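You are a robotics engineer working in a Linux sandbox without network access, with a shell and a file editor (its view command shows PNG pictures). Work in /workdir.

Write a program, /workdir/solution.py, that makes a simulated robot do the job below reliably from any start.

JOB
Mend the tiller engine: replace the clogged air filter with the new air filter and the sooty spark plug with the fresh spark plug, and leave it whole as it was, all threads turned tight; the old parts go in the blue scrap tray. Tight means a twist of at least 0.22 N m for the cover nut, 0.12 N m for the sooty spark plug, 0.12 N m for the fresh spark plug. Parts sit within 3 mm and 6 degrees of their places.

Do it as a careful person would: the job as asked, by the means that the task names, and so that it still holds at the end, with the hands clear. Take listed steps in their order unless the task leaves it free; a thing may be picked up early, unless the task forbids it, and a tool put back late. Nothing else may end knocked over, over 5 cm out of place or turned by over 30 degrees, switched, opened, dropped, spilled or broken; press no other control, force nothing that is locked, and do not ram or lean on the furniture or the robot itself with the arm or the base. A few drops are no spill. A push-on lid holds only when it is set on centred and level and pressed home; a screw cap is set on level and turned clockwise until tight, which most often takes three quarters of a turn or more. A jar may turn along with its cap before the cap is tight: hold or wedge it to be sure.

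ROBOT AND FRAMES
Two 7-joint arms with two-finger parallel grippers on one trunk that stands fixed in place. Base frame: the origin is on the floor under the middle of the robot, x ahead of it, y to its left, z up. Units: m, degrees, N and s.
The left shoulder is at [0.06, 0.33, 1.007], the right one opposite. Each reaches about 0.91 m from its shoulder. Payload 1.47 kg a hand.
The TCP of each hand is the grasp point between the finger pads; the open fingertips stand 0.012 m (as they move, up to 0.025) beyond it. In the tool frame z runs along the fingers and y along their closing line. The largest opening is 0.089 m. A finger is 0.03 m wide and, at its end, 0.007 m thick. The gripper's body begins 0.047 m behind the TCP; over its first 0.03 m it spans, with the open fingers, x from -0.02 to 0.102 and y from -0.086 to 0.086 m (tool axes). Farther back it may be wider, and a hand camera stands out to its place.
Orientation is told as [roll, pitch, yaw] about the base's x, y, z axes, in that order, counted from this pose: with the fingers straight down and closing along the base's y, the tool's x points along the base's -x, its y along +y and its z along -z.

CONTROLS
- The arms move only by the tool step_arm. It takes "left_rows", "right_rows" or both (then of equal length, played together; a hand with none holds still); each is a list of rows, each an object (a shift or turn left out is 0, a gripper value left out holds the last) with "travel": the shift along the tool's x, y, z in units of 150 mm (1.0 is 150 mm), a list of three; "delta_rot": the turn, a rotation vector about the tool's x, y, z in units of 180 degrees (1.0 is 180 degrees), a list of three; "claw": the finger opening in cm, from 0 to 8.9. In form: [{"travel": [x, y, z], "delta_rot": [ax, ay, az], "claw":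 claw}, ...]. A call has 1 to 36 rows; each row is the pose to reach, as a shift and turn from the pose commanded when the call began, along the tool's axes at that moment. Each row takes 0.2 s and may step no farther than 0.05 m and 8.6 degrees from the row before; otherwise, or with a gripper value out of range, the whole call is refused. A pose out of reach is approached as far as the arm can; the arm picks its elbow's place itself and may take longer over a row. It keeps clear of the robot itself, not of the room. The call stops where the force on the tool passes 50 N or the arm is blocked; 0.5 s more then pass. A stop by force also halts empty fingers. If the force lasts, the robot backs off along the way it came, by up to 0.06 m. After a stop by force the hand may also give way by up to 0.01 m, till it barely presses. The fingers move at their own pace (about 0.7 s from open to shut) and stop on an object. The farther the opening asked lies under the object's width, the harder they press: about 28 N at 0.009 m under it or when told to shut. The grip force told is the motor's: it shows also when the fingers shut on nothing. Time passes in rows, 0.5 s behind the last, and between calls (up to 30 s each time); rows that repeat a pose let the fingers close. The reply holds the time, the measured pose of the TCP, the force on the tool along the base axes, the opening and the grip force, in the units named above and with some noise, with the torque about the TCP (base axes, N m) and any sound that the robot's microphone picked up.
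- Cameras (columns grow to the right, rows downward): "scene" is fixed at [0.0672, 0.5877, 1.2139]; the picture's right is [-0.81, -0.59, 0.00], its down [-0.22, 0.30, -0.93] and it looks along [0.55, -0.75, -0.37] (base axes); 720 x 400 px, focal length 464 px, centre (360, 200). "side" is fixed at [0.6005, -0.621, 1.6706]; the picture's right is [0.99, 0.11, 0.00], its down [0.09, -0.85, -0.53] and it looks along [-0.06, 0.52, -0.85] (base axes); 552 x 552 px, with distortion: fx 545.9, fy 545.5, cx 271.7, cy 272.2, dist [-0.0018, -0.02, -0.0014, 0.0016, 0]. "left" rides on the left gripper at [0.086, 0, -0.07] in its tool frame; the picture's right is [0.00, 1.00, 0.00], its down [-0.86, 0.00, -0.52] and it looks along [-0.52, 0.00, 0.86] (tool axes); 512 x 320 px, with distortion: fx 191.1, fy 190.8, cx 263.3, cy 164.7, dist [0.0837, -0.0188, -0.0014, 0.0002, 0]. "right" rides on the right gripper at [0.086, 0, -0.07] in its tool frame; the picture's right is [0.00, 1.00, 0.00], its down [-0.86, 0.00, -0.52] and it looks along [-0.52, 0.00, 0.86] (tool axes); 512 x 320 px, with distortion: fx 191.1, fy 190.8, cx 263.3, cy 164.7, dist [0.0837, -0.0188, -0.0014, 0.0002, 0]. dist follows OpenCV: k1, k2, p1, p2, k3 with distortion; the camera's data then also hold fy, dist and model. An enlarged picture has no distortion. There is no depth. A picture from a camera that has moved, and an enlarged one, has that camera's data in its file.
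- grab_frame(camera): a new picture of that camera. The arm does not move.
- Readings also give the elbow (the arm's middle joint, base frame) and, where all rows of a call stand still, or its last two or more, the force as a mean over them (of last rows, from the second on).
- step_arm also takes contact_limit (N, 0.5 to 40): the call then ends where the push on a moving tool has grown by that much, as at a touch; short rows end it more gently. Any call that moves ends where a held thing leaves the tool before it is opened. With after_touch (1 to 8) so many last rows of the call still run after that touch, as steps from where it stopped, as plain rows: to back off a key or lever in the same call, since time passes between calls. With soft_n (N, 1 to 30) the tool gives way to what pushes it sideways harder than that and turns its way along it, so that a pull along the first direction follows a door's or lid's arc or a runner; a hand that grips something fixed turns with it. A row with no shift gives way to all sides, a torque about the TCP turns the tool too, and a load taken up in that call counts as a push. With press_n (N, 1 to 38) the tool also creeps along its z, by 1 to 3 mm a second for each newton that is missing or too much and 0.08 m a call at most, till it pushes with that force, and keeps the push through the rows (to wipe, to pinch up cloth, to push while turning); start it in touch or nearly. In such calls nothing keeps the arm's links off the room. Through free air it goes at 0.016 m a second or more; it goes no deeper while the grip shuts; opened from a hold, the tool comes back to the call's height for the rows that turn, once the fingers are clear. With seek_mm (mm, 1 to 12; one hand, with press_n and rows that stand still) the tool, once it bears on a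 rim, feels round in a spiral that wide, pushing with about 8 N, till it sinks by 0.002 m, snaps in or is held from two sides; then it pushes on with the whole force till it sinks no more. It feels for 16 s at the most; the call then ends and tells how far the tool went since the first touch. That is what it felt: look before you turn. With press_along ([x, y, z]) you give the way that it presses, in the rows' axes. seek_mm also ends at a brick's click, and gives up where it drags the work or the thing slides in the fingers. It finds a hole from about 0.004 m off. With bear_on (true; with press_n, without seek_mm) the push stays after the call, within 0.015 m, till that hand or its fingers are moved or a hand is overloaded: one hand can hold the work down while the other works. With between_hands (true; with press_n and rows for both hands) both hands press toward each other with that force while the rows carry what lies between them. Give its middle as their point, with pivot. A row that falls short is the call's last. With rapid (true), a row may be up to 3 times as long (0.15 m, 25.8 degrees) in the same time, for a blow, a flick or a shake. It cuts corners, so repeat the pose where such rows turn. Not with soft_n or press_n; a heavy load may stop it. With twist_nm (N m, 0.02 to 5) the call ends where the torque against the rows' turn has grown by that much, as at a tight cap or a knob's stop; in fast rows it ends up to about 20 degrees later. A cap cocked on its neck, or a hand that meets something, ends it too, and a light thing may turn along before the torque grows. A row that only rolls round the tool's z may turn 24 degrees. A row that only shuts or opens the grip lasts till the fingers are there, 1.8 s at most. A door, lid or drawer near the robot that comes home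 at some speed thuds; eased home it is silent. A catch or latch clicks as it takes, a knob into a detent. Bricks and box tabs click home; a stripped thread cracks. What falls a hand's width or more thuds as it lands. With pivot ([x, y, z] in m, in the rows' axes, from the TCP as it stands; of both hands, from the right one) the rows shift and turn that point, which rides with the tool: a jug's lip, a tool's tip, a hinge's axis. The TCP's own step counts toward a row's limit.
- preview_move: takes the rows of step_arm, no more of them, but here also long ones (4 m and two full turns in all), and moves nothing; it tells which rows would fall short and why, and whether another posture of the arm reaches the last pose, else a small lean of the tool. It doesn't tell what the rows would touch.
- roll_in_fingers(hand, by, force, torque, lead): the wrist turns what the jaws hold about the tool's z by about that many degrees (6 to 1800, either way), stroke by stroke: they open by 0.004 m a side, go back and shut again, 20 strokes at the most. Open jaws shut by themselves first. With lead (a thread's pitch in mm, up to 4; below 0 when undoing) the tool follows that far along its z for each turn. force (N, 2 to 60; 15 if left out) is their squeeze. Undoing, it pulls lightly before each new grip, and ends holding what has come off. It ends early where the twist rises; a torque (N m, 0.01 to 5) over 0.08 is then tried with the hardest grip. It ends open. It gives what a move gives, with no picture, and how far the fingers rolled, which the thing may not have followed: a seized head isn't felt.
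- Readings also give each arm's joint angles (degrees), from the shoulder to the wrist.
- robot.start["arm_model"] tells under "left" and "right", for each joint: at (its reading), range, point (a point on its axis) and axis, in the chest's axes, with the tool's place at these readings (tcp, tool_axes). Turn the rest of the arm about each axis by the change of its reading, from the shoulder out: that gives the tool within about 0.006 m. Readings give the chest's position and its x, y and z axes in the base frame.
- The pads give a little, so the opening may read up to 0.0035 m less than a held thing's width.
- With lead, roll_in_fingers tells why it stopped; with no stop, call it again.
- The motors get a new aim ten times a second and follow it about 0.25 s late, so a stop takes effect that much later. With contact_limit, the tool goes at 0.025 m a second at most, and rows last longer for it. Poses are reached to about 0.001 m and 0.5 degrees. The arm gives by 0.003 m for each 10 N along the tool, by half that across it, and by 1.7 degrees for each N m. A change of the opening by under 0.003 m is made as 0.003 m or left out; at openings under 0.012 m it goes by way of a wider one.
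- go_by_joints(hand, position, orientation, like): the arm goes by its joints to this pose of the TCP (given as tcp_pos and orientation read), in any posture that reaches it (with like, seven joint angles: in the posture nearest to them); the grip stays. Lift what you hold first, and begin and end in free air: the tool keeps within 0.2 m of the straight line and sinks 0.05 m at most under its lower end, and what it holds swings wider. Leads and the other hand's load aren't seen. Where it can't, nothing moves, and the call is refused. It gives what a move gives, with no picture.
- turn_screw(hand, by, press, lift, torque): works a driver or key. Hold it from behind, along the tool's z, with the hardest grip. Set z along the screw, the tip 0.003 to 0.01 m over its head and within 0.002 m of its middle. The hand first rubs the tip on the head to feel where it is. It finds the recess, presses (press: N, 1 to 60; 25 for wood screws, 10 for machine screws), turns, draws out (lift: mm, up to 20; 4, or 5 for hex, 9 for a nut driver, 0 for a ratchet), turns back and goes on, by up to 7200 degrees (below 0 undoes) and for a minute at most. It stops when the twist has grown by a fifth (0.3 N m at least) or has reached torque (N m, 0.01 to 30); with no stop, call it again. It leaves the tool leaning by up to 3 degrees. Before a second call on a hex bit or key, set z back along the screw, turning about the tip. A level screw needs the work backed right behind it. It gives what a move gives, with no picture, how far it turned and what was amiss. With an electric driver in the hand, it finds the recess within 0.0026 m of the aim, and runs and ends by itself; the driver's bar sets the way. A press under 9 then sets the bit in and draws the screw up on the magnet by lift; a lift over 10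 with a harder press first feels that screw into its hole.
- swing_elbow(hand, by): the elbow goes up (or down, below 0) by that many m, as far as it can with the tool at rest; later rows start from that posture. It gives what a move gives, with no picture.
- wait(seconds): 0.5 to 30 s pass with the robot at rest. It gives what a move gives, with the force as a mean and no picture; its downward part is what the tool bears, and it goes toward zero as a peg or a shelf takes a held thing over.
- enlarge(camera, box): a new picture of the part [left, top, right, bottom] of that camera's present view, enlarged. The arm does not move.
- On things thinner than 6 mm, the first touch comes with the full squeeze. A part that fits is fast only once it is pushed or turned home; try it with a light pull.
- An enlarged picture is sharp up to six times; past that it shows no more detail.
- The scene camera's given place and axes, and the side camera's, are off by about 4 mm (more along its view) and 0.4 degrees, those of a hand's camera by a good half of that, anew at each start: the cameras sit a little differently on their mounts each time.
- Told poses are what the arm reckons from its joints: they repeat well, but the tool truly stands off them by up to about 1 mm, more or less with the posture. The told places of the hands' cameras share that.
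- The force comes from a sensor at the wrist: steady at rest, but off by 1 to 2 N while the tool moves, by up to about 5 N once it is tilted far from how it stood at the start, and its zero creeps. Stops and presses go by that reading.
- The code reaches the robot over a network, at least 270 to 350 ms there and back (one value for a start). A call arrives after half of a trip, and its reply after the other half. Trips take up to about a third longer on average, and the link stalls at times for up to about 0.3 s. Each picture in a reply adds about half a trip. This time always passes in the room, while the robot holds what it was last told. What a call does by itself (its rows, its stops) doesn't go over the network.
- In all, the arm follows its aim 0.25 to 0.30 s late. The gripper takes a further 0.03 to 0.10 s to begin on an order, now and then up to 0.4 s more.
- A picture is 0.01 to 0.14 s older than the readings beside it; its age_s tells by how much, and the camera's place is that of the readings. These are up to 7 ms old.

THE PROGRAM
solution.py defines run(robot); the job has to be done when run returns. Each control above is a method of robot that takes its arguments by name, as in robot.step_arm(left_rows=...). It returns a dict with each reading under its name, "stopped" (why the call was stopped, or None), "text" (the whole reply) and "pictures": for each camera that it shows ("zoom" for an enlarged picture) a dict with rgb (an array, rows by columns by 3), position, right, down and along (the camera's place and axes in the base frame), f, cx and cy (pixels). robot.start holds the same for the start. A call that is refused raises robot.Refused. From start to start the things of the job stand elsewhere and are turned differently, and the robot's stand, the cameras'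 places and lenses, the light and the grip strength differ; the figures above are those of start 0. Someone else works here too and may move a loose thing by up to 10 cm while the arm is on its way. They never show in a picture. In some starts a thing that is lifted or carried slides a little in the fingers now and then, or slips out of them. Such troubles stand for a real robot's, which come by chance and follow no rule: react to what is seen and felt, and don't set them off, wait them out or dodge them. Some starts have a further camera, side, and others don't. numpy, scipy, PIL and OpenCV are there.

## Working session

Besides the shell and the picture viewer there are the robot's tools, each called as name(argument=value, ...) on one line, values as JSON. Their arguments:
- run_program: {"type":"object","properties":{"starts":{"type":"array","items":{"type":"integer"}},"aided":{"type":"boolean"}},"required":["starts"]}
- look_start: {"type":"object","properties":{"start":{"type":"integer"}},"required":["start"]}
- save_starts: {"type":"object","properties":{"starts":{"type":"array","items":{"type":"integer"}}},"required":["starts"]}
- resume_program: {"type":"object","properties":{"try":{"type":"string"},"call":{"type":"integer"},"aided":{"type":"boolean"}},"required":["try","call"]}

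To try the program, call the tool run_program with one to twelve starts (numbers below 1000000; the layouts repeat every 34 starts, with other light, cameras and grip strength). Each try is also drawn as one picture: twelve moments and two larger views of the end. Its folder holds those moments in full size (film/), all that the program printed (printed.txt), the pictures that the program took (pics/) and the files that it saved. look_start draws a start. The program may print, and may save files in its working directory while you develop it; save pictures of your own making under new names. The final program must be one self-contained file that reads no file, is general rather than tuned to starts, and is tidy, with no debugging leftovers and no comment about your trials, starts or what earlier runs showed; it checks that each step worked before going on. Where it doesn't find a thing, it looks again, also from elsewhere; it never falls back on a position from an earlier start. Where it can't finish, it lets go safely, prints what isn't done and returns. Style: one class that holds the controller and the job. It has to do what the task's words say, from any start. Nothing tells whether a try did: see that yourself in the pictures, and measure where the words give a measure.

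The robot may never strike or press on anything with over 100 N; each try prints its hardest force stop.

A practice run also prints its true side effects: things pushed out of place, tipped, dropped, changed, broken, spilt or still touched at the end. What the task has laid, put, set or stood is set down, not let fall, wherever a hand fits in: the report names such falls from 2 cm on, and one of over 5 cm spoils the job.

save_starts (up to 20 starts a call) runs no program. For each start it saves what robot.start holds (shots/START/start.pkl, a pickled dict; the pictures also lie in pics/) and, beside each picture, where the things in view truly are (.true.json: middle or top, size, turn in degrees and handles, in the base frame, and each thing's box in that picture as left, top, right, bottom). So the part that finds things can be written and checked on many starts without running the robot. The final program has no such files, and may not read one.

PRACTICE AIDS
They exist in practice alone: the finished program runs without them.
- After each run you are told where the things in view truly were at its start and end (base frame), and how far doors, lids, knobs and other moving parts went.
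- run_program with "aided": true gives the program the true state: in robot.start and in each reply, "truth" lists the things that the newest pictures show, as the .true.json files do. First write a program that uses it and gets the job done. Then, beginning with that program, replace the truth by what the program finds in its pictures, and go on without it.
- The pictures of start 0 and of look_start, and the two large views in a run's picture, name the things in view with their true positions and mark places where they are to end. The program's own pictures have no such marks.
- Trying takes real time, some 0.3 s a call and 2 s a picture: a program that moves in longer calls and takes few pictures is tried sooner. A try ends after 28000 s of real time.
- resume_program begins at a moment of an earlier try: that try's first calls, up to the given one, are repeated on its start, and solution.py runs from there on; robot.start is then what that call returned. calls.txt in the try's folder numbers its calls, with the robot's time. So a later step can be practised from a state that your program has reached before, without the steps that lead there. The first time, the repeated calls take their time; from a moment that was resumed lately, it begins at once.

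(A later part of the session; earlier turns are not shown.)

```bash
cd /workdir/dev; cat core.py
```

```text
"""Mend the tiller engine: fit the new air filter and the fresh spark plug, scrap the old ones.

Lengths are in mm, angles in degrees, poses are 4 x 4 matrices in the base frame.
The hand's frame sits between the fingertips: z up to the wrist, x toward the camera,
y along the closing line. A part's frame sits in the middle of its foot, z along its axis.
"""
import itertools

import cv2
import numpy as np
from numpy.linalg import inv, norm
from scipy.spatial.transform import Rotation

NUT, COVER, OLD_FILTER, NEW_FILTER = 'cover nut', 'cover', 'clogged filter', 'new filter'
OLD_PLUG, NEW_PLUG = 'sooty plug', 'fresh plug'
ENGINE, BLOCK, TRAY, LEAFLET = 'engine', 'block', 'tray', 'leaflet'

# A shape is a list of solids: (kind, colour, low corner, high corner).
# The kind is 'box', 'wing', 'hex', 'patch' (a disc without edges) or the axis of a cylinder.
SHAPES = {
    ENGINE: [('box', 'plate', (-61, -40, 0), (61, 190, 4.5)),
             ('box', 'black', (-38, 75, 4), (38, 165, 75)),
             ('box', 'black', (-36.5, 83.5, 75), (36.5, 156.5, 123)),
             ('box', 'grey', (-36.5, 83.5, 123), (36.5, 156.5, 129)),
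             ('x', 'red', (-64, 68, 1), (-38, 172, 105)),
             ('x', 'red', (-85, 80, 13), (-64, 160, 93)),
             ('box', None, (-85, 52, 68), (-68, 80, 102)),
             ('box', 'cream', (42, 75, 60), (80, 165, 125)),
             ('z', 'black', (48, 131, 125), (76, 159, 138)),
             ('box', 'brown', (-27, 160, 65), (27, 190, 122)),
             ('box', None, (-15, -15, 35), (15, 84, 92)),
             ('box', None, (-9, -3, 4), (9, 3, 70)),
             ('z', 'black', (-42, -42, 85), (42, 42, 97)),
             ('z', None, (-3.5, -3.5, 97), (3.5, 3.5, 166))],
    NUT: [('z', 'brass', (-8.7, -8.7, 0), (8.7, 8.7, 9)),
          ('z', 'brass', (-8.7, -8.7, 9), (8.7, 8.7, 9.5)),
          ('z', None, (-4.3, -4.3, 9.5), (4.3, 4.3, 9.6)),
          ('wing', 'brass', (-19, -1.7, 2), (-8, 1.7, 20)), ('wing', 'brass', (8, -1.7, 2), (19, 1.7, 20))],
    COVER: [('z', 'black', (-35, -35, -0.1), (35, 35, 0)),
            ('z', 'black', (-36, -36, 0), (36, 36, 51)),
            ('z', 'black', (-32.5, -32.5, 54.9), (32.5, 32.5, 55)),
            ('z', 'black', (-21.3, -21.3, 55), (21.3, 21.3, 66.9)),
            ('z', 'black', (-21.3, -21.3, 66.9), (21.3, 21.3, 67)),
            ('z', None, (-4.5, -4.5, 67), (4.5, 4.5, 67.1))],
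    OLD_FILTER: [('z', 'brown', (-28, -28, 0), (28, 28, 4)),
                 ('z', 'dirt', (-27, -27, 4), (27, 27, 44)),
                 ('z', 'brown', (-28, -28, 44), (28, 28, 48))],
    NEW_FILTER: [('patch', 'mouth', (-12, -12, -0.1), (12, 12, 0)),
                 ('z', 'orange', (-28, -28, 0), (28, 28, 4)),
                 ('z', 'yellow', (-27, -27, 4), (27, 27, 44)),
                 ('z', 'orange', (-28, -28, 44), (28, 28, 48)),
                 ('patch', 'lid', (-14, -14, 48), (14, 14, 48.1)),
                 ('patch', None, (-6.5, -6.5, 48.1), (6.5, 6.5, 48.2))],
    OLD_PLUG: [('z', 'black', (-7, -7, 0), (7, 7, 13)),
               ('hex', 'brown', (-12, -12, 13), (12, 12, 24)),
               ('z', 'black', (-6.5, -6.5, 24), (6.5, 6.5, 55)),
               ('z', None, (-2.7, -2.7, 55), (2.7, 2.7, 64.5))],
    NEW_PLUG: [('z', None, (-6.6, -6.6, 0), (6.6, 6.6, 10)),
               ('z', None, (-7.5, -7.5, 10), (7.5, 7.5, 13)),
               ('hex', None, (-12, -12, 13), (12, 12, 24)),
               ('z', 'white', (-6.5, -6.5, 24), (6.5, 6.5, 43.5)),
               ('z', 'white', (-6, -6, 43.5), (6, 6, 55)),
               ('z', None, (-2.7, -2.7, 55), (2.7, 2.7, 64.5))],
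    BLOCK: [('box', 'wood', (-25, -25, 0), (25, 25, 23)),
            ('box', 'wood', (-25, -25, 23), (25, 25, 24)),
            ('z', 'black', (-7.5, -7.5, 24), (7.5, 7.5, 24.1))],
    TRAY: [('box', 'blue', (-75, -95, 0), (75, 95, 3)),
           ('box', 'blue', (-75, -95, 3), (-71, 95, 29)), ('box', 'blue', (71, -95, 3), (75, 95, 29)),
           ('box', 'blue', (-71, -95, 3), (71, -91, 29)), ('box', 'blue', (-71, 91, 3), (71, 95, 29))],
    LEAFLET: [('box', 'paper', (0, -210, 0), (3, 210, 297))],
}
WING = [(-1, -1), (-0.6, -1), (1, 0.05), (1, 0.65), (0.55, 1), (-0.1, 0.9), (-1, 0)]    # its outline in its corners
ROUND, PLUGS, SCRAP = (COVER, OLD_FILTER, NEW_FILTER), (OLD_PLUG, NEW_PLUG), (OLD_FILTER, OLD_PLUG)
# The tilts at which a part can come to rest on the bench; lying level, the nut rolls onto a wing.
RESTS = {NUT: (0, 90, 122), COVER: (0, 90, 133, 180), OLD_FILTER: (0, 90), NEW_FILTER: (0, 90, 180),
         OLD_PLUG: (0, 98), NEW_PLUG: (0, 98)}
# The turns in which a standing thing is tried against a picture.
TURNS = {ENGINE: range(-30, 31, 15), LEAFLET: range(-32, 33, 8), NUT: range(0, 180, 15), TRAY: range(0, 180, 15),
         BLOCK: range(0, 90, 15), OLD_PLUG: range(0, 60, 15), NEW_PLUG: range(0, 60, 15), **dict.fromkeys(ROUND, [0])}
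# The hand without its fingers: boxes, and the spacing of the points that stand for them.
HAND = [((-26, -50, 72), (26, 50, 110), 10), ((-38, -50, 110), (38, 50, 190), 14),
        ((-57, -17, 105), (-34, 17, 153), 12), ((76, -21, 92), (110, 21, 131), 10),
        ((36, -20, 118), (90, 20, 155), 14), ((-48, -48, 190), (48, 48, 320), 24)]
# A colour is a set of ranges of log ratios: light, red (to green) and blue (to green) against the
# grey bench, and lighter against the surroundings.
COLOURS = {'black': dict(light=(-9, -0.4), red=(-0.08, 0.14), blue=(-0.14, 0.1)),
           'grey': dict(light=(-0.7, 0.1), red=(-0.06, 0.06), blue=(-0.1, 0.06)),
           'plate': dict(light=(-9, -0.2), red=(-0.3, -0.04), blue=(0.0, 0.2)),
           'red': dict(red=(0.35, 9), blue=(-0.3, 0.1)),
           'orange': dict(light=(-1.7, 9), red=(0.42, 9), blue=(-9, -0.35)),
           'yellow': dict(red=(0.03, 0.5), blue=(-9, -0.45)),
           'dirt': dict(light=(-9, -0.5), red=(-0.02, 0.5), blue=(-0.6, 0.04)),
           'brown': dict(light=(-9, -0.3), red=(0.13, 0.5), blue=(-0.35, -0.02)),
           'brass': dict(red=(-0.1, 0.42), blue=(-9, -0.2)),
           'wood': dict(light=(-0.8, 9), red=(0.08, 0.32), blue=(-0.5, -0.17)),
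           'blue': dict(red=(-9, 0), blue=(0.12, 9)),
           'cream': dict(light=(-0.3, 9), red=(-0.03, 0.1), blue=(-0.25, -0.04)),
           'paper': dict(red=(-0.03, 9), blue=(-9, -0.04)),
           'white': dict(lighter=(0.1, 9), red=(-0.08, 0.1), blue=(-0.13, 0.08))}
# Only these patches tell the new filter's ends apart, so a mismatch weighs more: one is orange, the other is not.
TELLTALE = {'lid': ('orange', 5), 'mouth': ('orange', -5)}
SOFTNESS = dict(light=0.15, red=0.04, blue=0.04, lighter=0.12)
# How a standing part is held: fingertips above its foot, its width, the opening to come in with,
# and the turn after which it looks the same to the fingers.
HOLDS = {NUT: (1.5, 18, 32, 180), COVER: (57, 43, 60, 15), OLD_FILTER: (23, 56, 72, 15),
         NEW_FILTER: (23, 56, 72, 15), OLD_PLUG: (13, 21, 34, 60), NEW_PLUG: (13, 21, 34, 60)}
# How a part that has fallen over is held: at which heights along its axis, and the opening to come in with.
FALLEN_HOLDS = {NUT: ((16,), 52), COVER: ((32, 24), 88), OLD_FILTER: ((24,), 72), NEW_FILTER: ((28, 20), 72)}
# Where a part sits in the engine's frame, and how far it has to rise to come clear.
SEATS = {NUT: ((0, 0, 159), 7), COVER: ((0, 0, 92), 74), OLD_FILTER: ((0, 0, 92), 74),
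         NEW_FILTER: ((0, 0, 92), 74), OLD_PLUG: ((0, 120, 123), 9), NEW_PLUG: ((0, 120, 123), 9)}
TIGHT = {NUT: 0.36, NEW_PLUG: 0.25}     # N m, well above what the job asks for
PITCH = 1.25                            # of both threads
STROKES = 18                            # more than either thread needs
BLOCK_FLOOR = 15                        # the foot of a plug that stands in the block
PLUG_LENGTH, PLUG_WAIST = 64.5, 43      # the waist is where a lying plug is taken
PLUG_SAG = 1.0                          # the pads' edges grip it this much farther out
TIPS = 25                               # the fingertips lie this far beyond the TCP
UPPER_ARM, FOREARM = 298, 351
WRIST = 272                             # from the fingertips to the wrist
WRIST_TURN = 150                        # the wrist's free turn to either side
SPARE = 13                              # headroom for a part that has slid down in the fingers
# Where to feel for the block's hole; a plug can slide along the fingers, but not across them.
HOPS = sorted(((2 * i + j % 2, 1.73 * j) for i in range(-5, 5) for j in range(-2, 3)),
              key=lambda hop: np.hypot(hop[0], 1.4 * hop[1]))
LOW = 40                                # parts are carried this high over the bench, where there is room
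LANE = [(-112, -70, 0), (-131, 46, 0), (-131, 230, 0)]    # the way along the front of the engine, in its frame
HOVER = 55                              # the hand looks at a part from this far off
WORKPLACE = (-30, -110, 0)               # the open bench next to the air cleaner, in the engine's frame
BENCH_FRONT = 185                       # the bench ends this far in front of the engine
CAMERA = (86, 0, 95)                    # in the hand's frame
# Where the camera looks down from, taken from the spot of interest, and the hand's pitch there.
VIEWS = [((-20, 0, 420), -18), ((-40, -150, 400), -22), ((120, -20, 400), -22), ((-110, 110, 400), -18),
         ((0, 260, 420), -30), ((130, 170, 420), -25)]
# The score from which a match counts as the thing where it is expected.
SURE = {ENGINE: 0.7, LEAFLET: 0.7, TRAY: 0.75, BLOCK: 0.9, NUT: 0.75, COVER: 0.9, OLD_FILTER: 0.85,
        NEW_FILTER: 0.7, OLD_PLUG: 0.85, NEW_PLUG: 0.58}
PATIENCE = 2400                         # s, after which nothing is tried again


class Mender:
    """Controller and job."""

    def __init__(self, robot):
        self.robot = robot
        self.reading = robot.start
        self.hand = 'right'
        self.claw = 89
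        self.bench = 740.0
        self.places = {}
        self.held = None
        self.in_hand = None
        self.taken_as = None
        self.axes = {}
        self.mount = np.zeros(3)
        self.grey = None

    # ------------------------------------------------------------------ geometry

    @staticmethod
    def frame(position=(0, 0, 0), heading=0, pitch=0, roll=0):
        pose = np.eye(4)
        pose[:3, :3] = Rotation.from_euler('ZYX', [heading, pitch, roll], degrees=True).as_matrix()
        pose[:3, 3] = position
        return pose

    @classmethod
    def raised(cls, pose, by):
        return cls.frame((0, 0, by)) @ pose

    @classmethod
    def backed(cls, pose, by):
        return pose @ cls.frame((0, 0, by))

    @staticmethod
    def carried(pose, points):
        return np.asarray(points, float) @ pose[:3, :3].T + pose[:3, 3]

    @staticmethod
    def wrapped(angle, period=360):
        return (angle + period / 2) % period - period / 2

    @staticmethod
    def heading(pose):
        return np.degrees(np.arctan2(-pose[0, 1], pose[1, 1]))

    @staticmethod
    def lean(pose):
        """How far a pose's axis is tilted, and which way."""
        return np.degrees([np.arccos(np.clip(pose[2, 2], -1, 1)), np.arctan2(pose[1, 2], pose[0, 2])])

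    @staticmethod
    def apart(one, other):
        """Distance and angle between two poses."""
        turn = Rotation.from_matrix(one[:3, :3].T @ other[:3, :3])
        return norm(one[:3, 3] - other[:3, 3]), np.degrees(turn.magnitude())

    @staticmethod
    def surface(kind, low, high, spacing):
        """Points on the surface of a solid."""
        half = np.subtract(high, low) / 2
        ticks = [np.linspace(-h, h, int(2 * h / spacing) + 2) for h in half]
        faces = [[[side * half[i]] if i == axis else ticks[i] for i in range(3)]
                 for axis, side in itertools.product(range(3), (-1, 1))]
        points = np.vstack([np.stack(np.meshgrid(*face), -1).reshape(-1, 3) for face in faces])
        if kind not in ('box', 'wing'):
            across = [1, 2] if kind == 'x' else [0, 1]
            flat = points[:, across]
            points[:, across] *= (np.abs(flat).max(1) / np.maximum(norm(flat, axis=1), 1e-9))[:, None]
        return points + np.add(low, high) / 2

    @classmethod
    def cloud(cls, name, spacing=5):
        return np.vstack([cls.surface(kind, low, high, spacing) for kind, _, low, high in SHAPES[name]])

    @staticmethod
    def distance(name, points):
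        """Distance of points, given in a shape's frame, from that shape."""
        nearest = np.full(len(points), np.inf)
        for kind, _, low, high in SHAPES[name]:
            half = np.subtract(high, low) / 2
            offset = np.abs(points - np.add(low, high) / 2)
            beyond = offset - half
            if kind not in ('box', 'wing'):
                axis = 0 if kind == 'x' else 2
                radial = np.hypot(offset[:, axis - 1], offset[:, axis - 2]) - half[axis - 1]
                beyond = np.column_stack([radial, beyond[:, axis]])
            nearest = np.minimum(nearest, norm(np.maximum(beyond, 0), axis=1) + np.minimum(beyond.max(1), 0))
        return nearest

    @staticmethod
    def finger(opening):
        """The boxes that make up a finger; it draws back as it opens."""
        pad, tip, link = opening / 2, 0.0026 * (opening - 20) ** 2, 54 + 0.36 * opening
        return [((-15.5, pad, tip), (15.5, pad + 7, tip + 45)),
                ((-8, pad + 7, tip + 4), (8, pad + 14, tip + 45)),
                ((-14, pad, tip + 42), (14, pad + 20, tip + 62)),
                ((-14, pad, tip + 60), (14, (pad + 20 + link) / 2, 90)),
                ((-14, 40, 80), (14, link, 115))]

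    @classmethod
    def hand_cloud(cls, opening):
        """Points on the hand."""
        finger = np.vstack([cls.surface('box', *box, spacing)
                            for box, spacing in zip(cls.finger(opening), (5, 7, 10, 10, 10))])
        body = np.vstack([cls.surface('box', *box) for box in HAND])
        return np.vstack([finger, finger * (1, -1, 1), body])

    def gaps(self, points, skip=()):
        """The distance of points from each thing on the bench, up to 100."""
        gaps = []
        for name, place in self.places.items():
            local = self.carried(inv(place), points)
            low = np.min([solid[2] for solid in SHAPES[name]], 0) - 100
            high = np.max([solid[3] for solid in SHAPES[name]], 0) + 100
            near = local[((local > low) & (local < high)).all(1) & (name not in skip)]
            gaps.append(self.distance(name, near).min(initial=100))
        return np.array(gaps)

    def load(self, opening):
        """Points on the hand and on what it holds."""
        points = self.hand_cloud(opening)
        if self.held:
            points = np.vstack([points, self.carried(self.in_hand, self.cloud(self.held))])
        return points

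    def shoulder(self, hand=None):
        chest = 1000 * np.array(self.reading['chest position'])
        return chest + (60, 330 if (hand or self.hand) == 'left' else -330, 0)

    def stretch(self, pose, hand=None):
        """What is left of the arm's reach at a pose, and how far the wrist is turned there."""
< truncated lines 273-691 >
    def park(self):
        """Set the held part down on a free piece of the bench, as near upright as the hand can turn it."""
        name = self.held
        attitudes = [(self.lean(self.taken_as)[0], 0, self.resting(name, self.taken_as, np.zeros(3)))]
        if name not in PLUGS and self.taken_as[2, 2] < 0.9:
            attitudes += self.attitudes(name, self.in_hand)
        options, here = [], self.pose()[:3, 3]
        for x, y in itertools.product(range(-110, 131, 20), range(-290, -60, 20)):
            spot = self.beside((x, y, 0))
            room = self.gaps(spot + np.outer((10, 40, 80), (0, 0, 1))).min()
            far, bearing = max(norm((spot - self.shoulder())[:2]) - 560, 0), self.bearing(spot)
            cost = 0.1 * self.way_cost(here, spot) - room + 0.4 * far
            for turn in (0, -45, 45, -90, 90, -135, 135) if room > 55 else ():
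                way = self.frame(spot, bearing + turn)
                options += [(cost + 0.05 * abs(turn) + 3 * (rest + short), way @ pose)
                            for rest, short, pose in attitudes]

        def handy(hand):
            place = self.settled(name, hand @ self.in_hand)
            if place[2, 2] < 0.9:
                return next(self.free_poses(self.righting_grasps(name, place), (), 18, 120), None)
            return self.stretch(self.frame(place[:3, 3] + (0, 0, 120)))[0] > 20

        self.set_down(filter(handy, self.placings(options)))

    def drag(self):
        """Pull the plug, held by its ends, along the bench into the open."""
        start, points = self.pose(), self.load(self.width())

        def room(goal):
            gaps = [self.gaps(self.carried(pose, points)).min() for pose in self.line(start, goal, 6)]
            possible = self.over_bench(goal[:3, 3], 50) and self.within_reach(goal, 175)
            return possible, min(*gaps, 0), np.minimum(gaps, 30).sum()

        goal = max((self.frame(55 * self.frame(heading=way)[:3, 0]) @ start for way in range(0, 360, 15)), key=room)
        self.log('drag', goal[:3, 3] - start[:3, 3], room(goal), self.width())
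        self.feel(goal, 4, 6)
        self.release(self.loose_opening())
        self.withdraw()

    def tray_options(self):
        """Poses of the held part in the tray: the filter near a wall, the plug lying or nearly so."""
        name, tray, options = self.held, self.places[TRAY], []
        points, load = self.cloud(name), self.carried(inv(self.in_hand), self.load(self.loose_opening()))
        standing, bearing = self.taken_as[2, 2] > 0.9, self.bearing(tray[:3, 3])
        leans = (-47, -40, -30, -20) if standing and name in PLUGS else (0, -12, -24, -32)
        for lean, turn in itertools.product(leans, (0, -30, 30, -60, 60, -90, 90)):
            rocking = np.array((lean / 2 if standing and name in ROUND else 0, 0, 0))
            attitude = self.resting(name, self.frame(pitch=lean) @ self.taken_as, rocking)
            attitude = self.frame((0, 0, -self.carried(attitude, load)[:, 2].min()), bearing + turn) @ attitude
            for x, y in itertools.product(range(-34, 35, 17), range(-54, 55, 18)):
                pose = self.frame(self.carried(tray, (x, y, 6))) @ attitude
                if self.gaps(self.carried(self.raised(pose, 6), points)).min() > 6:
                    across = self.frame(heading=bearing)[:3, 1] @ tray[:3, :2] @ (x, y)
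                    aside = -2 * abs(across) if name in ROUND else 0.2 * np.hypot(x, y)
                    options.append((3 * abs(lean - leans[0]) + 0.1 * abs(turn) + aside, pose))
        return options

    def lay_in_tray(self):
        """Set the held part down in the tray, after a look at the tray from above it."""
        for _ in range(4):
            tray = self.places[TRAY]
            self.travel(self.raised(pose, 50) for pose in self.placings(self.tray_options()))
            self.locate(TRAY)
            if self.apart(tray, self.places[TRAY])[0] < 12:
                self.places[TRAY] = tray
                break
            if OLD_FILTER in self.places:
                self.places[OLD_FILTER] = self.places[TRAY] @ inv(tray) @ self.places[OLD_FILTER]
        self.set_down(self.placings(self.tray_options()))

    # ------------------------------------------------------------------ the engine's parts

    def beside(self, points):
        """Points given in the engine's frame."""
        return self.carried(self.places[ENGINE], points)

    def over_bench(self, point, margin=0):
        return self.carried(inv(self.places[ENGINE]), point)[0] > margin - BENCH_FRONT

    def seat(self, name):
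        """Where a part belongs."""
        seat = self.places[ENGINE] @ self.frame(SEATS[name][0], 90)
        seat[:2, 3] = self.axes.get(SEATS[name][0][:2], seat[:2, 3])
        return seat

    def on_seat(self, name):
        offset = (inv(self.seat(name)) @ self.places[name])[:3, 3]
        return norm(offset[:2]) < 8 and abs(offset[2]) < 12

    def socket(self):
        """Where a plug stands in the block."""
        return self.raised(self.places[BLOCK], BLOCK_FLOOR)

    def in_tray(self, name):
        middle = self.carried(inv(self.places[TRAY]) @ self.places[name], self.cloud(name).mean(0))
        return (np.abs(middle) < (68, 88, 45)).all()

    def turned_grasp(self, name, side):
        """The grasp of a threaded part that leaves the wrist the longest stroke away from one side."""
        place = self.places[name]
        height, _, _, period = HOLDS[name]
        end = self.bearing(place[:3, 3]) + side * WRIST_TURN
        heading = end - side * ((side * (end - self.heading(place)) + 3) % period - 3)
        return self.frame(place[:3, 3] + (0, 0, height), heading)

    def wrist_turn(self):
        return self.stretch(self.pose())[1]

    def roll(self, angle, step=22, pitch=0.0, ahead=0.0, **options):
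        """Turn the hand about its axis, or one ahead of it; return the angle turned and whether it was stopped."""
        start, back = self.pose(), self.frame((-ahead, 0, 0))
        angles = np.linspace(0, angle, int(abs(angle) / step) + 2)[1:]
        stopped = self.play([start @ self.frame((ahead, 0, pitch * a / 360), a) @ back for a in angles], **options)
        return self.wrist_turn() - self.stretch(start)[1], stopped

    def regrip(self, side):
        """Let go of the threaded part, swing the wrist to one side and grip it again."""
        name = self.held
        self.release(46 if name == NUT else 34)
        self.places[name][:2, 3] = self.seat(name)[:2, 3]
        grasp = self.turned_grasp(name, side)
        self.roll(self.stretch(grasp)[1] - self.wrist_turn())
        self.settle(grasp)
        if not self.close_on(name):
            raise RuntimeError(f'lost the grip on the {name}')

    def note_level(self, height):
        """Note that the held part stands on its thread at a height above its seat."""
        place = self.frame(self.seat(self.held)[:3, 3] + (0, 0, height), self.heading(self.pose()))
        self.in_hand = inv(self.pose()) @ place

    def comes_free(self):
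        """Pull lightly at the held part: lift it clear if it comes, else go back."""
        start = self.pose()
        if not self.feel(self.raised(start, 9), 1.5, 4):
            return True
        self.play([self.raised(self.pose(), start[2, 3] - self.pose()[2, 3])])
        return False

    def grip_threaded(self, name):
        """Grip the nut or the old plug where it sits."""
        self.claw = HOLDS[name][2]
        self.inspect(name, self.stretch(self.turned_grasp(name, -1))[1] + np.array([0, 60, 120]))
        grasp = self.turned_grasp(name, -1)
        self.travel([self.backed(grasp, 35)])
        self.settle(self.backed(grasp, 35))
        if name == NUT:
            self.land(grasp, 8)
            self.log('knob', self.pose()[2, 3] - self.bench)
        elif self.feel(grasp, 4, 4):
            raise RuntimeError(f'something is in the way of the {name}')
        self.settle(grasp)
        if not self.close_on(name):
            raise RuntimeError(f'the {name} could not be gripped')
        if name != NUT:
            self.square_up()

    def unscrew(self, name):
        """Undo a threaded part and end holding it; the hand's path tells where its axis is."""
        self.grip_threaded(name)
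        grips, turned = [], 0.0
        for _ in range(STROKES):
            stroke = WRIST_TURN - self.wrist_turn()
            grips.append(self.pose())
            for _ in range(2):
                turned += self.roll(stroke / 2, pitch=PITCH)[0]
                grips.append(self.pose())
            across = np.array([grip[:2, 1] for grip in grips])
            offsets = [grip[:2, 1] @ grip[:2, 3] for grip in grips]
            self.axes[SEATS[name][0][:2]] = np.linalg.lstsq(across, offsets, rcond=None)[0]
            self.note_level(min(PITCH * turned / 360, 7))
            if turned > 720 and self.comes_free():
                self.note_attitude()
                self.log('free', name, turned, self.seat(name)[:2, 3])
                return
            self.regrip(-1)
        raise RuntimeError(f'the {name} does not come off')

    def upright_in_hand(self):
        """The hand's pose that stands the held part upright at the origin, with the hand's heading 0."""
        hand = inv(self.in_hand)
        return self.frame(heading=-self.heading(hand)) @ hand

    def over_seat(self, turns):
        """Carry the held part to above its seat; return the hand's pose that has it seated."""
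        seat, rise = self.seat(self.held)[:3, 3], SEATS[self.held][1] + SPARE
        poses = [self.frame(seat + (0, 0, rise), self.bearing(seat) + turn) @ self.upright_in_hand() for turn in turns]
        poses = [pose for pose in poses if self.within_reach(pose, 160)]
        if self.held == NEW_PLUG:
            self.pass_engine(LANE[:1])
        if poses and norm((self.pose()[:3, 3] - seat)[:2]) > 110:
            self.carry_low(poses[0], self.gates(self.pose()[:3, 3]))
        return self.raised(self.travel(poses), -rise)

    def screw_in(self):
        """Start the held part on its thread, run it down and tighten it; tell whether the thread has taken."""
        name = self.held
        home = self.over_seat((WRIST_TURN, 120, 90, 60))
        for ahead in (0, -2, 2, -4, 4):
            self.land(self.raised(home, SEATS[name][1]) @ self.frame((-ahead, 0, 0)), 8)
            self.log('start', name, ahead, self.pose()[2, 3] - home[2, 3])
            turned = -self.roll(-WRIST_TURN - self.wrist_turn(), 12, PITCH, ahead, twist_nm=0.15)[0]
            if not self.comes_free():
                break
            self.roll(turned, ahead=ahead)
        else:
            return False
        seated = False
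        for _ in range(STROKES):
            self.note_level(max(6.4 - PITCH * turned / 360, 0))
            self.regrip(1)
            if seated and self.tighten():
                break
            angle, seated = self.roll(-WRIST_TURN - self.wrist_turn(), 12, PITCH, twist_nm=0.15)
            turned -= angle
        else:
            raise RuntimeError(f'the {name} does not get tight')
        self.log('tight', name, turned)
        self.release(46 if name == NUT else 34)
        self.withdraw()
        return True

    def tighten(self):
        """Turn the seated part on in small steps; tell whether the twist has come up to its mark."""
        mark, idle = TIGHT[self.held], self.twist()
        _, stopped = self.roll(-85, 2.5, PITCH, twist_nm=0.7 * mark)
        twists = [0.0]
        for _ in range(18 if stopped else 0):
            self.roll(-1.8)
            twists.append(self.twist() - idle)
            if np.mean(twists[-2:]) > mark:
                break
        self.log('tighten', np.array(twists), self.width())
        return np.mean(twists[-2:]) > mark

    def slip_on(self):
        """Lower the held filter or cover over the stud, the cover turned as it was; tell whether it is seated."""
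        name = self.held
        turn = self.stretch(self.seat(name) @ inv(self.in_hand))[1] if name == COVER else self.wrist_turn()
        home = self.over_seat((np.clip(turn, -120, 120), 0, -90, 90))
        self.settle(self.raised(home, SEATS[name][1] + SPARE))
        for room in (3.5, 3.5, SPARE, SPARE):
            self.feel(self.raised(home, -4), 2.5, 4)
            self.log('slip_on', name, self.pose()[2, 3] - home[2, 3])
            if self.pose()[2, 3] - home[2, 3] < room:
                break
            self.seek(5)
            self.log('seek', name, self.pose()[2, 3] - home[2, 3])
            home[:2, 3] = self.pose()[:2, 3]
        else:
            self.feel(self.raised(home, SEATS[name][1] + SPARE), 4, 8)
            return False
        self.release(HOLDS[name][2])
        self.places[name] = self.seat(name)
        if name == COVER:
            self.places.pop(NEW_FILTER, None)
        self.withdraw()
        self.locate(name)
        return True

    def by_waist(self):
        """Whether the plug is held so that the hand can stand it up."""
        tip = self.in_hand[:3, 3]
        return self.in_hand[0, 2] > 0.9 and self.in_hand[2, 2] > 0 and tip[0] < -34 and self.width() < 16

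    def stand_in_block(self):
        """Stand the plug, held from the side, in the block's hole; lay it down again if it does not go in."""
        mouth = self.carried(self.places[BLOCK], (0, 0, 24))
        options = [(abs(turn - 60), self.frame(mouth, self.bearing(mouth) + turn) @ self.upright_in_hand(), 26)
                   for turn in (*range(40, 101, 10), *range(-100, -39, 10))]
        goal, _ = next(self.free_poses(options, [BLOCK], 10, 180), (None, None))
        if goal is None:
            raise RuntimeError('no room for the hand at the block')
        level = self.frame(goal[:3, 3], self.heading(goal))
        hanging = self.travel(self.raised(level, by) for by in (50, 100, 150))
        self.raise_elbow()
        self.travel([self.raised(goal, SPARE)])
        self.log('level', np.round(self.reading[self.hand + '_joint angles']), self.reading[self.hand + '_elbow'])
        for back, aside in HOPS:
            self.land(self.frame(level[:3, :2] @ (-back - PLUG_SAG, aside)) @ goal, 14)
            self.log('block', back, aside, goal[2, 3] - self.pose()[2, 3])
            if goal[2, 3] - self.pose()[2, 3] > 6:
                self.release(26)
                self.places[NEW_PLUG] = self.frame(self.socket()[:3, 3], self.heading(goal) + 90)
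                self.withdraw()
                break
            self.slide(self.raised(self.pose(), 5))
        self.travel([hanging])
        self.raise_elbow()
        if self.held:
            self.park()
        self.log('back', np.round(self.reading[self.hand + '_joint angles']), self.reading[self.hand + '_elbow'])

    def raise_elbow(self):
        if self.reading[self.hand + '_elbow'][2] < self.shoulder()[2] / 1000 + 0.2:
            self.reading = self.robot.swing_elbow(hand=self.hand, by=0.25)
```

```bash
cd /workdir/dev; sed -n 270,500p core.py
```

```text
    def stretch(self, pose, hand=None):
        """What is left of the arm's reach at a pose, and how far the wrist is turned there."""
        wrist = pose[:3, :3].T @ (pose[:3, 3] - self.shoulder(hand)) + (0, 0, WRIST)
        spare = UPPER_ARM + FOREARM - np.hypot(wrist[2], norm(wrist[:2]) - 76)
        return spare, -np.degrees(np.arctan2(wrist[1], wrist[0]))

    def flips_wrist(self, pose):
        """Whether the hand points along the forearm or beyond it, where the wrist may flip over."""
        wrist = self.backed(pose, WRIST)[:3, 3]
        arm = wrist - self.shoulder()
        cosine = (FOREARM ** 2 + arm @ arm - UPPER_ARM ** 2) / (2 * FOREARM * norm(arm))
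        forearm = np.arccos(min(cosine, 1)) - np.arcsin(arm[2] / norm(arm))
        inward, aside, up = self.frame(heading=-self.bearing(wrist))[:3, :3] @ pose[:3, 2]
        return abs(aside) < 0.45 and np.degrees(np.arctan2(up, -inward) - forearm) < 8

    def within_reach(self, pose, turn=WRIST_TURN):
        spare, turned = self.stretch(pose)
        return spare > 6 and abs(turned) <= turn and not self.flips_wrist(pose)

    def bearing(self, point):
        away = np.asarray(point)[:2] - self.shoulder()[:2]
        return np.degrees(np.arctan2(away[1], away[0]))

    # ------------------------------------------------------------------ moving

    def pose(self):
        """The hand's measured pose."""
        roll, pitch, yaw = self.reading[self.hand + '_orientation']
        tcp = self.frame(1000 * np.array(self.reading[self.hand + '_tcp_pos']), yaw, pitch, roll)
        return tcp @ self.frame((0, 0, -TIPS), 180)

    def width(self):
        return 1000 * self.reading[self.hand + '_width']

    def twist(self):
        return self.reading[self.hand + '_moment'][2]

    def rows(self, poses):
        """The controller's rows for some poses; a turn counts on past half a circle."""
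        start, rows, last = inv(self.backed(self.pose(), TIPS)), [], np.zeros(3)
        for pose in poses:
            step = start @ self.backed(pose, TIPS)
            turn = Rotation.from_matrix(step[:3, :3]).as_rotvec() / np.pi
            last = turn * (1 - 2 / norm(turn)) if norm(turn - last) > 1 and turn.any() else turn
            rows.append({'travel': (step[:3, 3] * (1, -1, -1) / 150).tolist(),
                         'delta_rot': (last * (1, -1, -1)).tolist(), 'claw': self.claw / 10})
        return {self.hand + '_rows': rows}

    def play(self, poses, **options):
        """Go through poses; tell whether the move was stopped."""
        for first in range(0, len(poses), 36):
            self.reading = self.robot.step_arm(**self.rows(poses[first:first + 36]), **options)
            if self.held and (self.width() < 3 or 'left the tool' in (self.reading['stopped'] or '')):
                name, self.held = self.held, None
                raise InterruptedError(f'the {name} has slipped from the fingers')
            if self.reading['stopped']:
                return True
        return False

    def line(self, start, goal, step=35.0, turn=7.5, long_way=False):
        """Poses from start to goal; the heading turns the short way round or the long way."""
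        swing = self.wrapped(self.heading(goal) - self.heading(start))
        rest = Rotation.from_matrix(start[:3, :3].T @ self.frame(heading=-swing)[:3, :3] @ goal[:3, :3])
        swing -= 360 * np.sign(swing) * long_way
        shift = goal[:3, 3] - start[:3, 3]
        count = int(max(norm(shift) / step, np.hypot(swing, np.degrees(rest.magnitude())) / turn)) + 1
        poses = []
        for share in np.arange(1, count + 1) / count:
            pose = self.frame(start[:3, 3] + share * shift, share * swing)
            pose[:3, :3] = pose[:3, :3] @ start[:3, :3] @ Rotation.from_rotvec(share * rest.as_rotvec()).as_matrix()
            poses.append(pose)
        return poses

    def slide(self, goal, step=35.0):
        """A straight move through free air."""
        self.follow(self.line(self.pose(), goal, step))

    def settle(self, goal):
        """Go to a pose nearby as exactly as the arm can."""
        for _ in range(4):
            error = inv(goal) @ self.pose()
            if norm(error[:2, 3]) < 0.45 and abs(error[2, 3]) < 1 and self.apart(goal, self.pose())[1] < 0.4:
                break
            self.slide(goal)

    def feel(self, goal, step=1.2, force=3):
        """Go slowly toward a pose; tell whether something was met."""
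        return self.play(self.line(self.pose(), goal, step), contact_limit=force)

    def set_claw(self, opening):
        self.claw = opening
        self.play([self.pose()])

    def land(self, goal, beyond, along=None):
        """Come down on a pose: briskly at first, then by feel; tell whether something was met."""
        along = along or self.raised
        if self.feel(along(goal, 4), 3, 4):
            goal = along(goal, self.apart(goal, self.pose())[0])
        self.settle(along(goal, 3.5))
        return self.feel(along(goal, -beyond))

    def seek(self, radius):
        """Press down lightly and feel round for the hole."""
        down = self.pose()[2, :3] * (-1, 1, 1)
        self.play([self.pose()] * 3, press_n=8, seek_mm=radius, press_along=down.tolist())

    def drawn_in(self, pose):
        """A pose drawn toward the shoulder as far as the arm's reach asks."""
        outward = self.frame(heading=self.bearing(pose[:3, 3]))[:3, 0]
        for _ in range(4):
            pose = self.frame(outward * min(self.stretch(pose)[0] - 5, 0)) @ pose
        return pose

    def joined(self, stops, step=35.0, turn=7.5):
        """Poses along the lines from stop to stop."""
        return [pose for one, other in zip(stops, stops[1:]) if max(self.apart(one, other)) > 0.01
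                for pose in self.line(one, other, step, turn)]

    def route(self, goal):
        """A clear way to a pose, as low as may be, or None."""
        start = self.pose()
        points = self.load(max(self.width(), self.claw))

        def gaps(pose):
            placed = self.carried(pose, points)
            return np.append(self.gaps(placed), placed[:, 2].min() - self.bench)

        ends = [(end, gaps(end) - 1.5) for end in (start, goal)]

        def clear(stops, growth=0.0):
            for pose in self.joined(stops, 12, 8):
                needed = np.min([gap + growth * self.apart(end, pose)[0] for end, gap in ends], 0)
                if (gaps(pose) < np.minimum(needed, 16 if growth else 6)).any():
                    return False
            return True

        def lifted(pose, height):
            return self.drawn_in(self.raised(pose, height - pose[2, 3])) if height > pose[2, 3] else pose

        long_way = any(abs(self.stretch(pose)[1]) > 176 for pose in self.line(start, goal, 12, 5))
        heights = [0, *np.arange(max(start[2, 3], goal[2, 3]), self.bench + 400, 25)]
        for first, height in itertools.product((start, self.backed(start, HOVER)), heights):
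            up, over = lifted(first, height), lifted(goal, height)
            across = [up, *map(self.drawn_in, self.line(up, over, long_way=long_way)[:-1]), over]
            if clear(across, 0.1) and clear([start, first, up]) and clear([over, goal]):
                poses = self.joined([start, first, *across, goal]) or [goal]
                preview = self.robot.preview_move(**self.rows(poses[::-(len(poses) // 36 + 1)][::-1]))
                return poses if 'every row is in reach' in preview['text'] else None
        return None

    def follow(self, poses):
        if self.play(poses):
            raise RuntimeError('the hand was stopped: ' + self.reading['stopped'])

    def travel(self, goals):
        """Go to the first of some poses to which there is a way, backing out first if need be; return it."""
        goals = list(itertools.islice(goals, 10))
        for hemmed_in in (False, True):
            if hemmed_in:
                self.feel(self.backed(self.pose(), HOVER), 4, 5)
            for goal in goals:
                poses = self.route(goal)
                if poses:
                    self.follow(poses)
                    return goal
        raise RuntimeError('no clear way for the hand')

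    # ------------------------------------------------------------------ taking and putting

    def free_poses(self, options, skip=(), margin=4, turn=WRIST_TURN):
        """Of (cost, hand pose, opening) options, the cheapest first, those with room and in reach."""
        clouds = {}
        for _, pose, opening in sorted(options, key=lambda option: option[0]):
            path = [self.backed(pose, by) for by in (0, HOVER / 2, HOVER)]
            if self.within_reach(path[0], turn) and self.within_reach(path[-1], turn):
                if opening not in clouds:
                    clouds[opening] = self.hand_cloud(opening)
                points = np.vstack([self.carried(stop, clouds[opening]) for stop in path])
                if points[:, 2].min() > self.bench - 1.5 and self.gaps(points, skip).min() >= margin:
                    yield pose, opening

    def leaning(self, spot, heading, pitch):
        """The hand's pose that has the lowest part of its fingertips at a spot."""
        rise = (0, 0, 3.5 * abs(np.sin(np.radians(pitch))))
        return self.frame(spot + rise, heading, pitch) @ self.frame((-12 * np.sign(pitch), 0, 0))

    def standing_grasps(self, name, place):
        """Ways to take a standing part: upright and square to it if possible, else leaning along the pads."""
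        height, _, opening, period = HOLDS[name]
        now = self.heading(self.pose())
        for turn, pitch in itertools.product(range(0, 360, 15), (0, -12, 12, -24, 24, -36, 36, -46, 46)):
            heading, skew = self.heading(place) + turn, abs(self.wrapped(turn, period))
            pose = self.leaning(place[:3, 3] + (0, 0, height), heading, pitch)
            cost = 10 * abs(pitch) + 0.1 * abs(self.wrapped(heading - now)) + 0.15 * abs(self.stretch(pose)[1])
            if skew <= 30:
                yield cost + 3 * skew, pose, opening
            elif skew == 90:    # by the nut's wings, just to move it
                yield cost + 500, pose, FALLEN_HOLDS[name][1]

    def waist_grasps(self, place):
        """Ways to take the lying plug from the side so that it can be stood up."""
        _, heading = self.lean(place)
        options = []
        for station, pitch in itertools.product((PLUG_WAIST, PLUG_WAIST - 3, PLUG_WAIST + 3), (18, 10)):
            pose = self.frame(self.carried(place, (0, 0, station)), heading, pitch)
            pose[2, 3] = self.bench + 15.5 * np.sin(np.radians(pitch))
            options.append((abs(station - PLUG_WAIST) + abs(pitch - 18), pose, 24))
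        return options

    def shifting_grasps(self, place):
        """Ways to take the lying plug that are good enough to move it."""
        _, heading = self.lean(place)
        for pitch in (0, -15, 15, -30, 30, -40, 40):
            lean = np.radians(pitch)
            for turn, station in itertools.product((0, 180), (43, 30, 18, 10, 52)):
                pose = self.frame(self.carried(place, (0, 0, station)), heading + turn, pitch)
                pose[2, 3] = self.bench + 15.5 * abs(np.sin(lean))
                yield abs(pitch) + abs(station - 43), pose, 24 if station > 42 else 32
            middle = np.append(self.carried(place, (0, 0, PLUG_LENGTH / 2))[:2], self.bench)
            for turn, slope, shift in itertools.product((-90, 90), (0, 10), (0,) if pitch else (0, -9, 9)):
                sloped = self.frame(middle + (0, 0, 0.75 * slope), heading, slope)
                pose = sloped @ self.leaning(np.zeros(3), turn, pitch) @ self.frame((shift, 0, -7.5))
                yield 60 + abs(pitch) + abs(shift) - slope, pose, 74

    @staticmethod
    def nearest_rest(name, tilt):
        return min(RESTS[name], key=lambda rest: abs(rest - tilt))

    def attitudes(self, name, in_hand):
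        """How a part can be set down by pitching the hand: its tilt at rest, the shortfall from that, and its pose."""
```

```bash
cd /workdir/dev; sed -n 500,695p core.py
```

```text
        """How a part can be set down by pitching the hand: its tilt at rest, the shortfall from that, and its pose."""
        lean, hand = np.degrees(np.arctan2(in_hand[0, 2], in_hand[2, 2])), self.hand_cloud(FALLEN_HOLDS[name][1] - 14)
        for rest, side, short in itertools.product(RESTS[name], (-1, 1), (0, 12, 24)):
            pitch = self.wrapped(side * (rest + short) - lean)
            pitched = self.frame(pitch=pitch) @ in_hand
            if -62 < pitch < 46 and self.nearest_rest(name, self.lean(pitched)[0]) == rest:
                pose = self.resting(name, pitched, np.zeros(3))
                if self.carried(pose @ inv(in_hand), hand)[:, 2].min() > -1:
                    yield rest, short, pose

    def fallen_grasps(self, name, place, righting):
        """Ways to take a part that has fallen over, across its axis: to turn it nearer upright, or just to move it."""
        tilt, way = self.lean(place)
        stations, opening = FALLEN_HOLDS[name]
        pitches = (30, 36, 45, -36, -46, -56) if righting else (0, -15, 15, -30, 30, -46, 46)
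        for station, pitch, turn in itertools.product(stations, pitches, (0, 180)):
            spot = self.carried(place, (0, 0, station))
            spot[2] = max(spot[2] - 19, self.bench)
            pose = self.leaning(spot, way + turn, pitch)
            rest, short, _ = min(self.attitudes(name, inv(pose) @ place), key=lambda way: way[:2], default=(180, 0, 0))
            if rest < tilt - 20 or not righting:
                for spin in range(0, 180, 30) if tilt > 170 else (0,):
                    spun = self.turned(name, place, spin) @ inv(place) @ pose
                    yield righting * (rest + short) + 0.3 * abs(pitch) + 0.1 * abs(self.stretch(spun)[1]), spun, opening
            if name in ROUND and abs(tilt - 90) < 5 and not righting:
                spot[:2] = self.middle(name, place)[:2]
                yield 20 + 0.3 * abs(pitch), self.leaning(spot, way + turn + 90, pitch), opening

    def rough_grasps(self, name, place):
        """Ways to take a small part from any side, good enough to get it out of a corner."""
        points = self.carried(place, self.cloud(name))
        floor, top = points[:, 2].min(), points[:, 2].max()
        for height, heading in itertools.product((floor + 2, max(floor + 7, top - 20)), range(0, 360, 15)):
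            across = np.ptp(points[points[:, 2] > height] @ self.frame(heading=heading)[:3, 1])
            for pitch in (0, -15, 15, -30, 30, -46, 46, -58) if across < 42 else ():
                pose = self.leaning(np.append(points.mean(0)[:2], height), heading, pitch)
                yield abs(pitch) + across + 2 * height, pose, 4 * round(across / 4) + 10

    def righting_grasps(self, name, place):
        return self.waist_grasps(place) if name in PLUGS else self.fallen_grasps(name, place, True)

    def grasps(self, name):
        """The free ways to take a part, the best first."""
        place = self.places[name]
        if place[2, 2] > 0.9:
            for margin in (6, 2):
                yield from self.free_poses(self.standing_grasps(name, place), [name], margin)
        else:
            if name not in SCRAP:
                yield from self.free_poses(self.righting_grasps(name, place), [name], 3, 175)
            shifting = self.shifting_grasps(place) if name in PLUGS else self.fallen_grasps(name, place, False)
            yield from self.free_poses(shifting, [name], 2)
        yield from self.free_poses(self.rough_grasps(name, place), [name], 2)

    def hover(self, name):
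        """Bring the open hand before a part that is seen to be there; return the grasp."""
        for looks in range(7):
            grasps = list(itertools.islice(self.grasps(name), 10))
            for grasp, self.claw in grasps if looks else ():
                gap, angle = self.apart(self.backed(grasp, HOVER), self.pose())
                if gap < 12 and angle < 10:
                    return grasp
            for grasp, self.claw in grasps:
                poses = self.route(self.backed(grasp, HOVER))
                if poses:
                    break
            else:
                raise RuntimeError(f'no way to take the {name}')
            self.follow(poses)
            self.locate(name)
        raise RuntimeError(f'the {name} is never where it was seen')

    def gripped_square(self, name):
        return -4 < self.width() - HOLDS[name][1] < 5

    def close_on(self, name, anyhow=False):
        """Shut the fingers; tell whether they hold something of the expected width."""
        opening = self.claw
        self.set_claw(0)
        self.log('  shut', self.width())
        if not (max(opening - 26, 4) < self.width() < opening + 1 if anyhow else self.gripped_square(name)):
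            self.set_claw(opening)
            return False
        self.held, self.in_hand = name, inv(self.pose()) @ self.places.pop(name)
        return True

    def square_up(self):
        """Turn the fingers round a plug's hexagon till they lie on its flats."""
        skew = 30 - np.degrees(np.arccos(min(self.width() / 24, 1)))
        for turn in (skew, -2 * skew, skew + 30):
            if self.width() > 21.7:
                name = self.held
                self.release(HOLDS[name][2])
                self.roll(turn)
                self.places[name] = self.frame(self.places[name][:3, 3], self.heading(self.pose()))
                if not self.close_on(name):
                    raise RuntimeError(f'lost the grip on the {name}')

    def release(self, opening):
        """Open the fingers, and note where the part stays."""
        name, self.held = self.held, None
        self.places[name] = self.pose() @ self.in_hand
        self.set_claw(opening)

    def withdraw(self):
        self.slide(self.backed(self.pose(), HOVER))

    def take(self, name):
        """Grip a loose part."""
        for _ in range(4):
            grasp = self.hover(name)
            place = self.places[name]
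            self.settle(self.backed(grasp, 35))
            if place[2, 2] > 0.9 or name in ROUND:
                arrived = not self.feel(grasp, 4, 4)
            else:
                self.land(grasp, 6, self.backed)
                arrived = (inv(grasp) @ self.pose())[2, 3] < 5
                self.slide(self.backed(self.pose(), 0.8))
            if arrived and self.close_on(name, anyhow=True):
                self.in_hand[1, 3] = (inv(grasp) @ place)[1, 3]
                if name == NEW_PLUG and place[2, 2] > 0.9:
                    self.square_up()
                self.note_attitude()
                return
            self.log('missed', name, arrived, self.width(), (inv(grasp) @ self.pose())[:3, 3])
            self.slide(self.backed(grasp, HOVER))
        raise RuntimeError(f'the {name} could not be gripped')

    def note_attitude(self):
        """Remember how the part lay when it was gripped, apart from the hand's heading."""
        self.taken_as = self.frame(heading=-self.heading(self.pose())) @ self.pose() @ self.in_hand

    def resting(self, name, pose, spot):
        """A pose shifted so that the part rests with its middle over a spot."""
        points = self.carried(pose, self.cloud(name))
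        return self.frame(spot - np.append(points.mean(0)[:2], points[:, 2].min())) @ pose

    def placings(self, options):
        """Of (cost, pose) options for the held part, the hand's poses that have room, the cheapest first."""
        hands = [(cost, pose @ inv(self.in_hand), self.loose_opening()) for cost, pose in options]
        return (pose for pose, _ in self.free_poses(hands, margin=2))

    def loose_opening(self):
        return self.width() + 12

    def carry_low(self, hand, spots):
        """Bring the held part low over the first of some spots with room above it, the hand turned as in a pose."""
        points, part = self.load(self.width()), hand @ self.in_hand
        for spot in spots:
            low = self.resting(self.held, part, np.append(spot[:2], self.bench + LOW)) @ inv(self.in_hand)
            if self.within_reach(low, 170) and self.over_bench(low[:3, 3], 50):
                column = self.line(self.raised(low, hand[2, 3] - low[2, 3]), low, 25)
                room = self.gaps(np.vstack([self.carried(pose, points) for pose in column])).min()
                poses = room > 12 and self.route(low)
                if poses:
                    self.log('low', self.held, self.carried(inv(self.places[ENGINE]), spot).round(), round(max(p[2, 3] for p in poses) - low[2, 3]))
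                    self.follow(poses)
                    return

    def pass_engine(self, lane):
        """Carry the held part low along the front of the engine, the camera ahead."""
        for spot in self.beside(lane):
            if self.pose()[1, 3] < spot[1] + 20:
                self.carry_low(self.frame(heading=90 - self.heading(self.pose())) @ self.pose(), [spot])

    def gates(self, toward):
        """Spots round the held part's seat: first those close by, on the way to a point and with bare bench below."""
        seat = np.append(self.seat(self.held)[:2, 3], self.bench)

        def cost(step):
            cramped = max(62 - self.gaps([seat + step]).min(), 0)
            return 2 * norm(step) + 0.5 * self.way_cost(seat + step, toward) + 5 * cramped + max(-step[0], 0)

        steps = [radius * self.frame(heading=way)[:3, 0] for radius in range(90, 151, 12) for way in range(0, 360, 15)]
        return [seat + step for step in sorted(steps, key=cost)]

    def way_cost(self, one, other):
        """The length of the way between two spots, and more if it leads over things on which a part would topple."""
        points = [(x, y, self.bench + height) for x, y, _ in np.linspace(one, other, 12) for height in (15, 90)]
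        return norm((other - one)[:2]) + 5 * max(45 - self.gaps(points).min(), 0)

    def set_down(self, hands):
        """Lower the held part at the first of some hand poses to which there is a way, and let go."""
        name = self.held
        goal = self.raised(self.travel(self.raised(pose, SPARE) for pose in hands), -SPARE)
        if not self.feel(self.raised(goal, -9), 1.5):
            raise RuntimeError(f'nothing bears the {name}')
        place = self.settled(name, goal @ self.in_hand)
        self.release(self.loose_opening())
        self.places[name] = place
        self.withdraw()

    def park(self):
        """Set the held part down on a free piece of the bench, as near upright as the hand can turn it."""
        name = self.held
```

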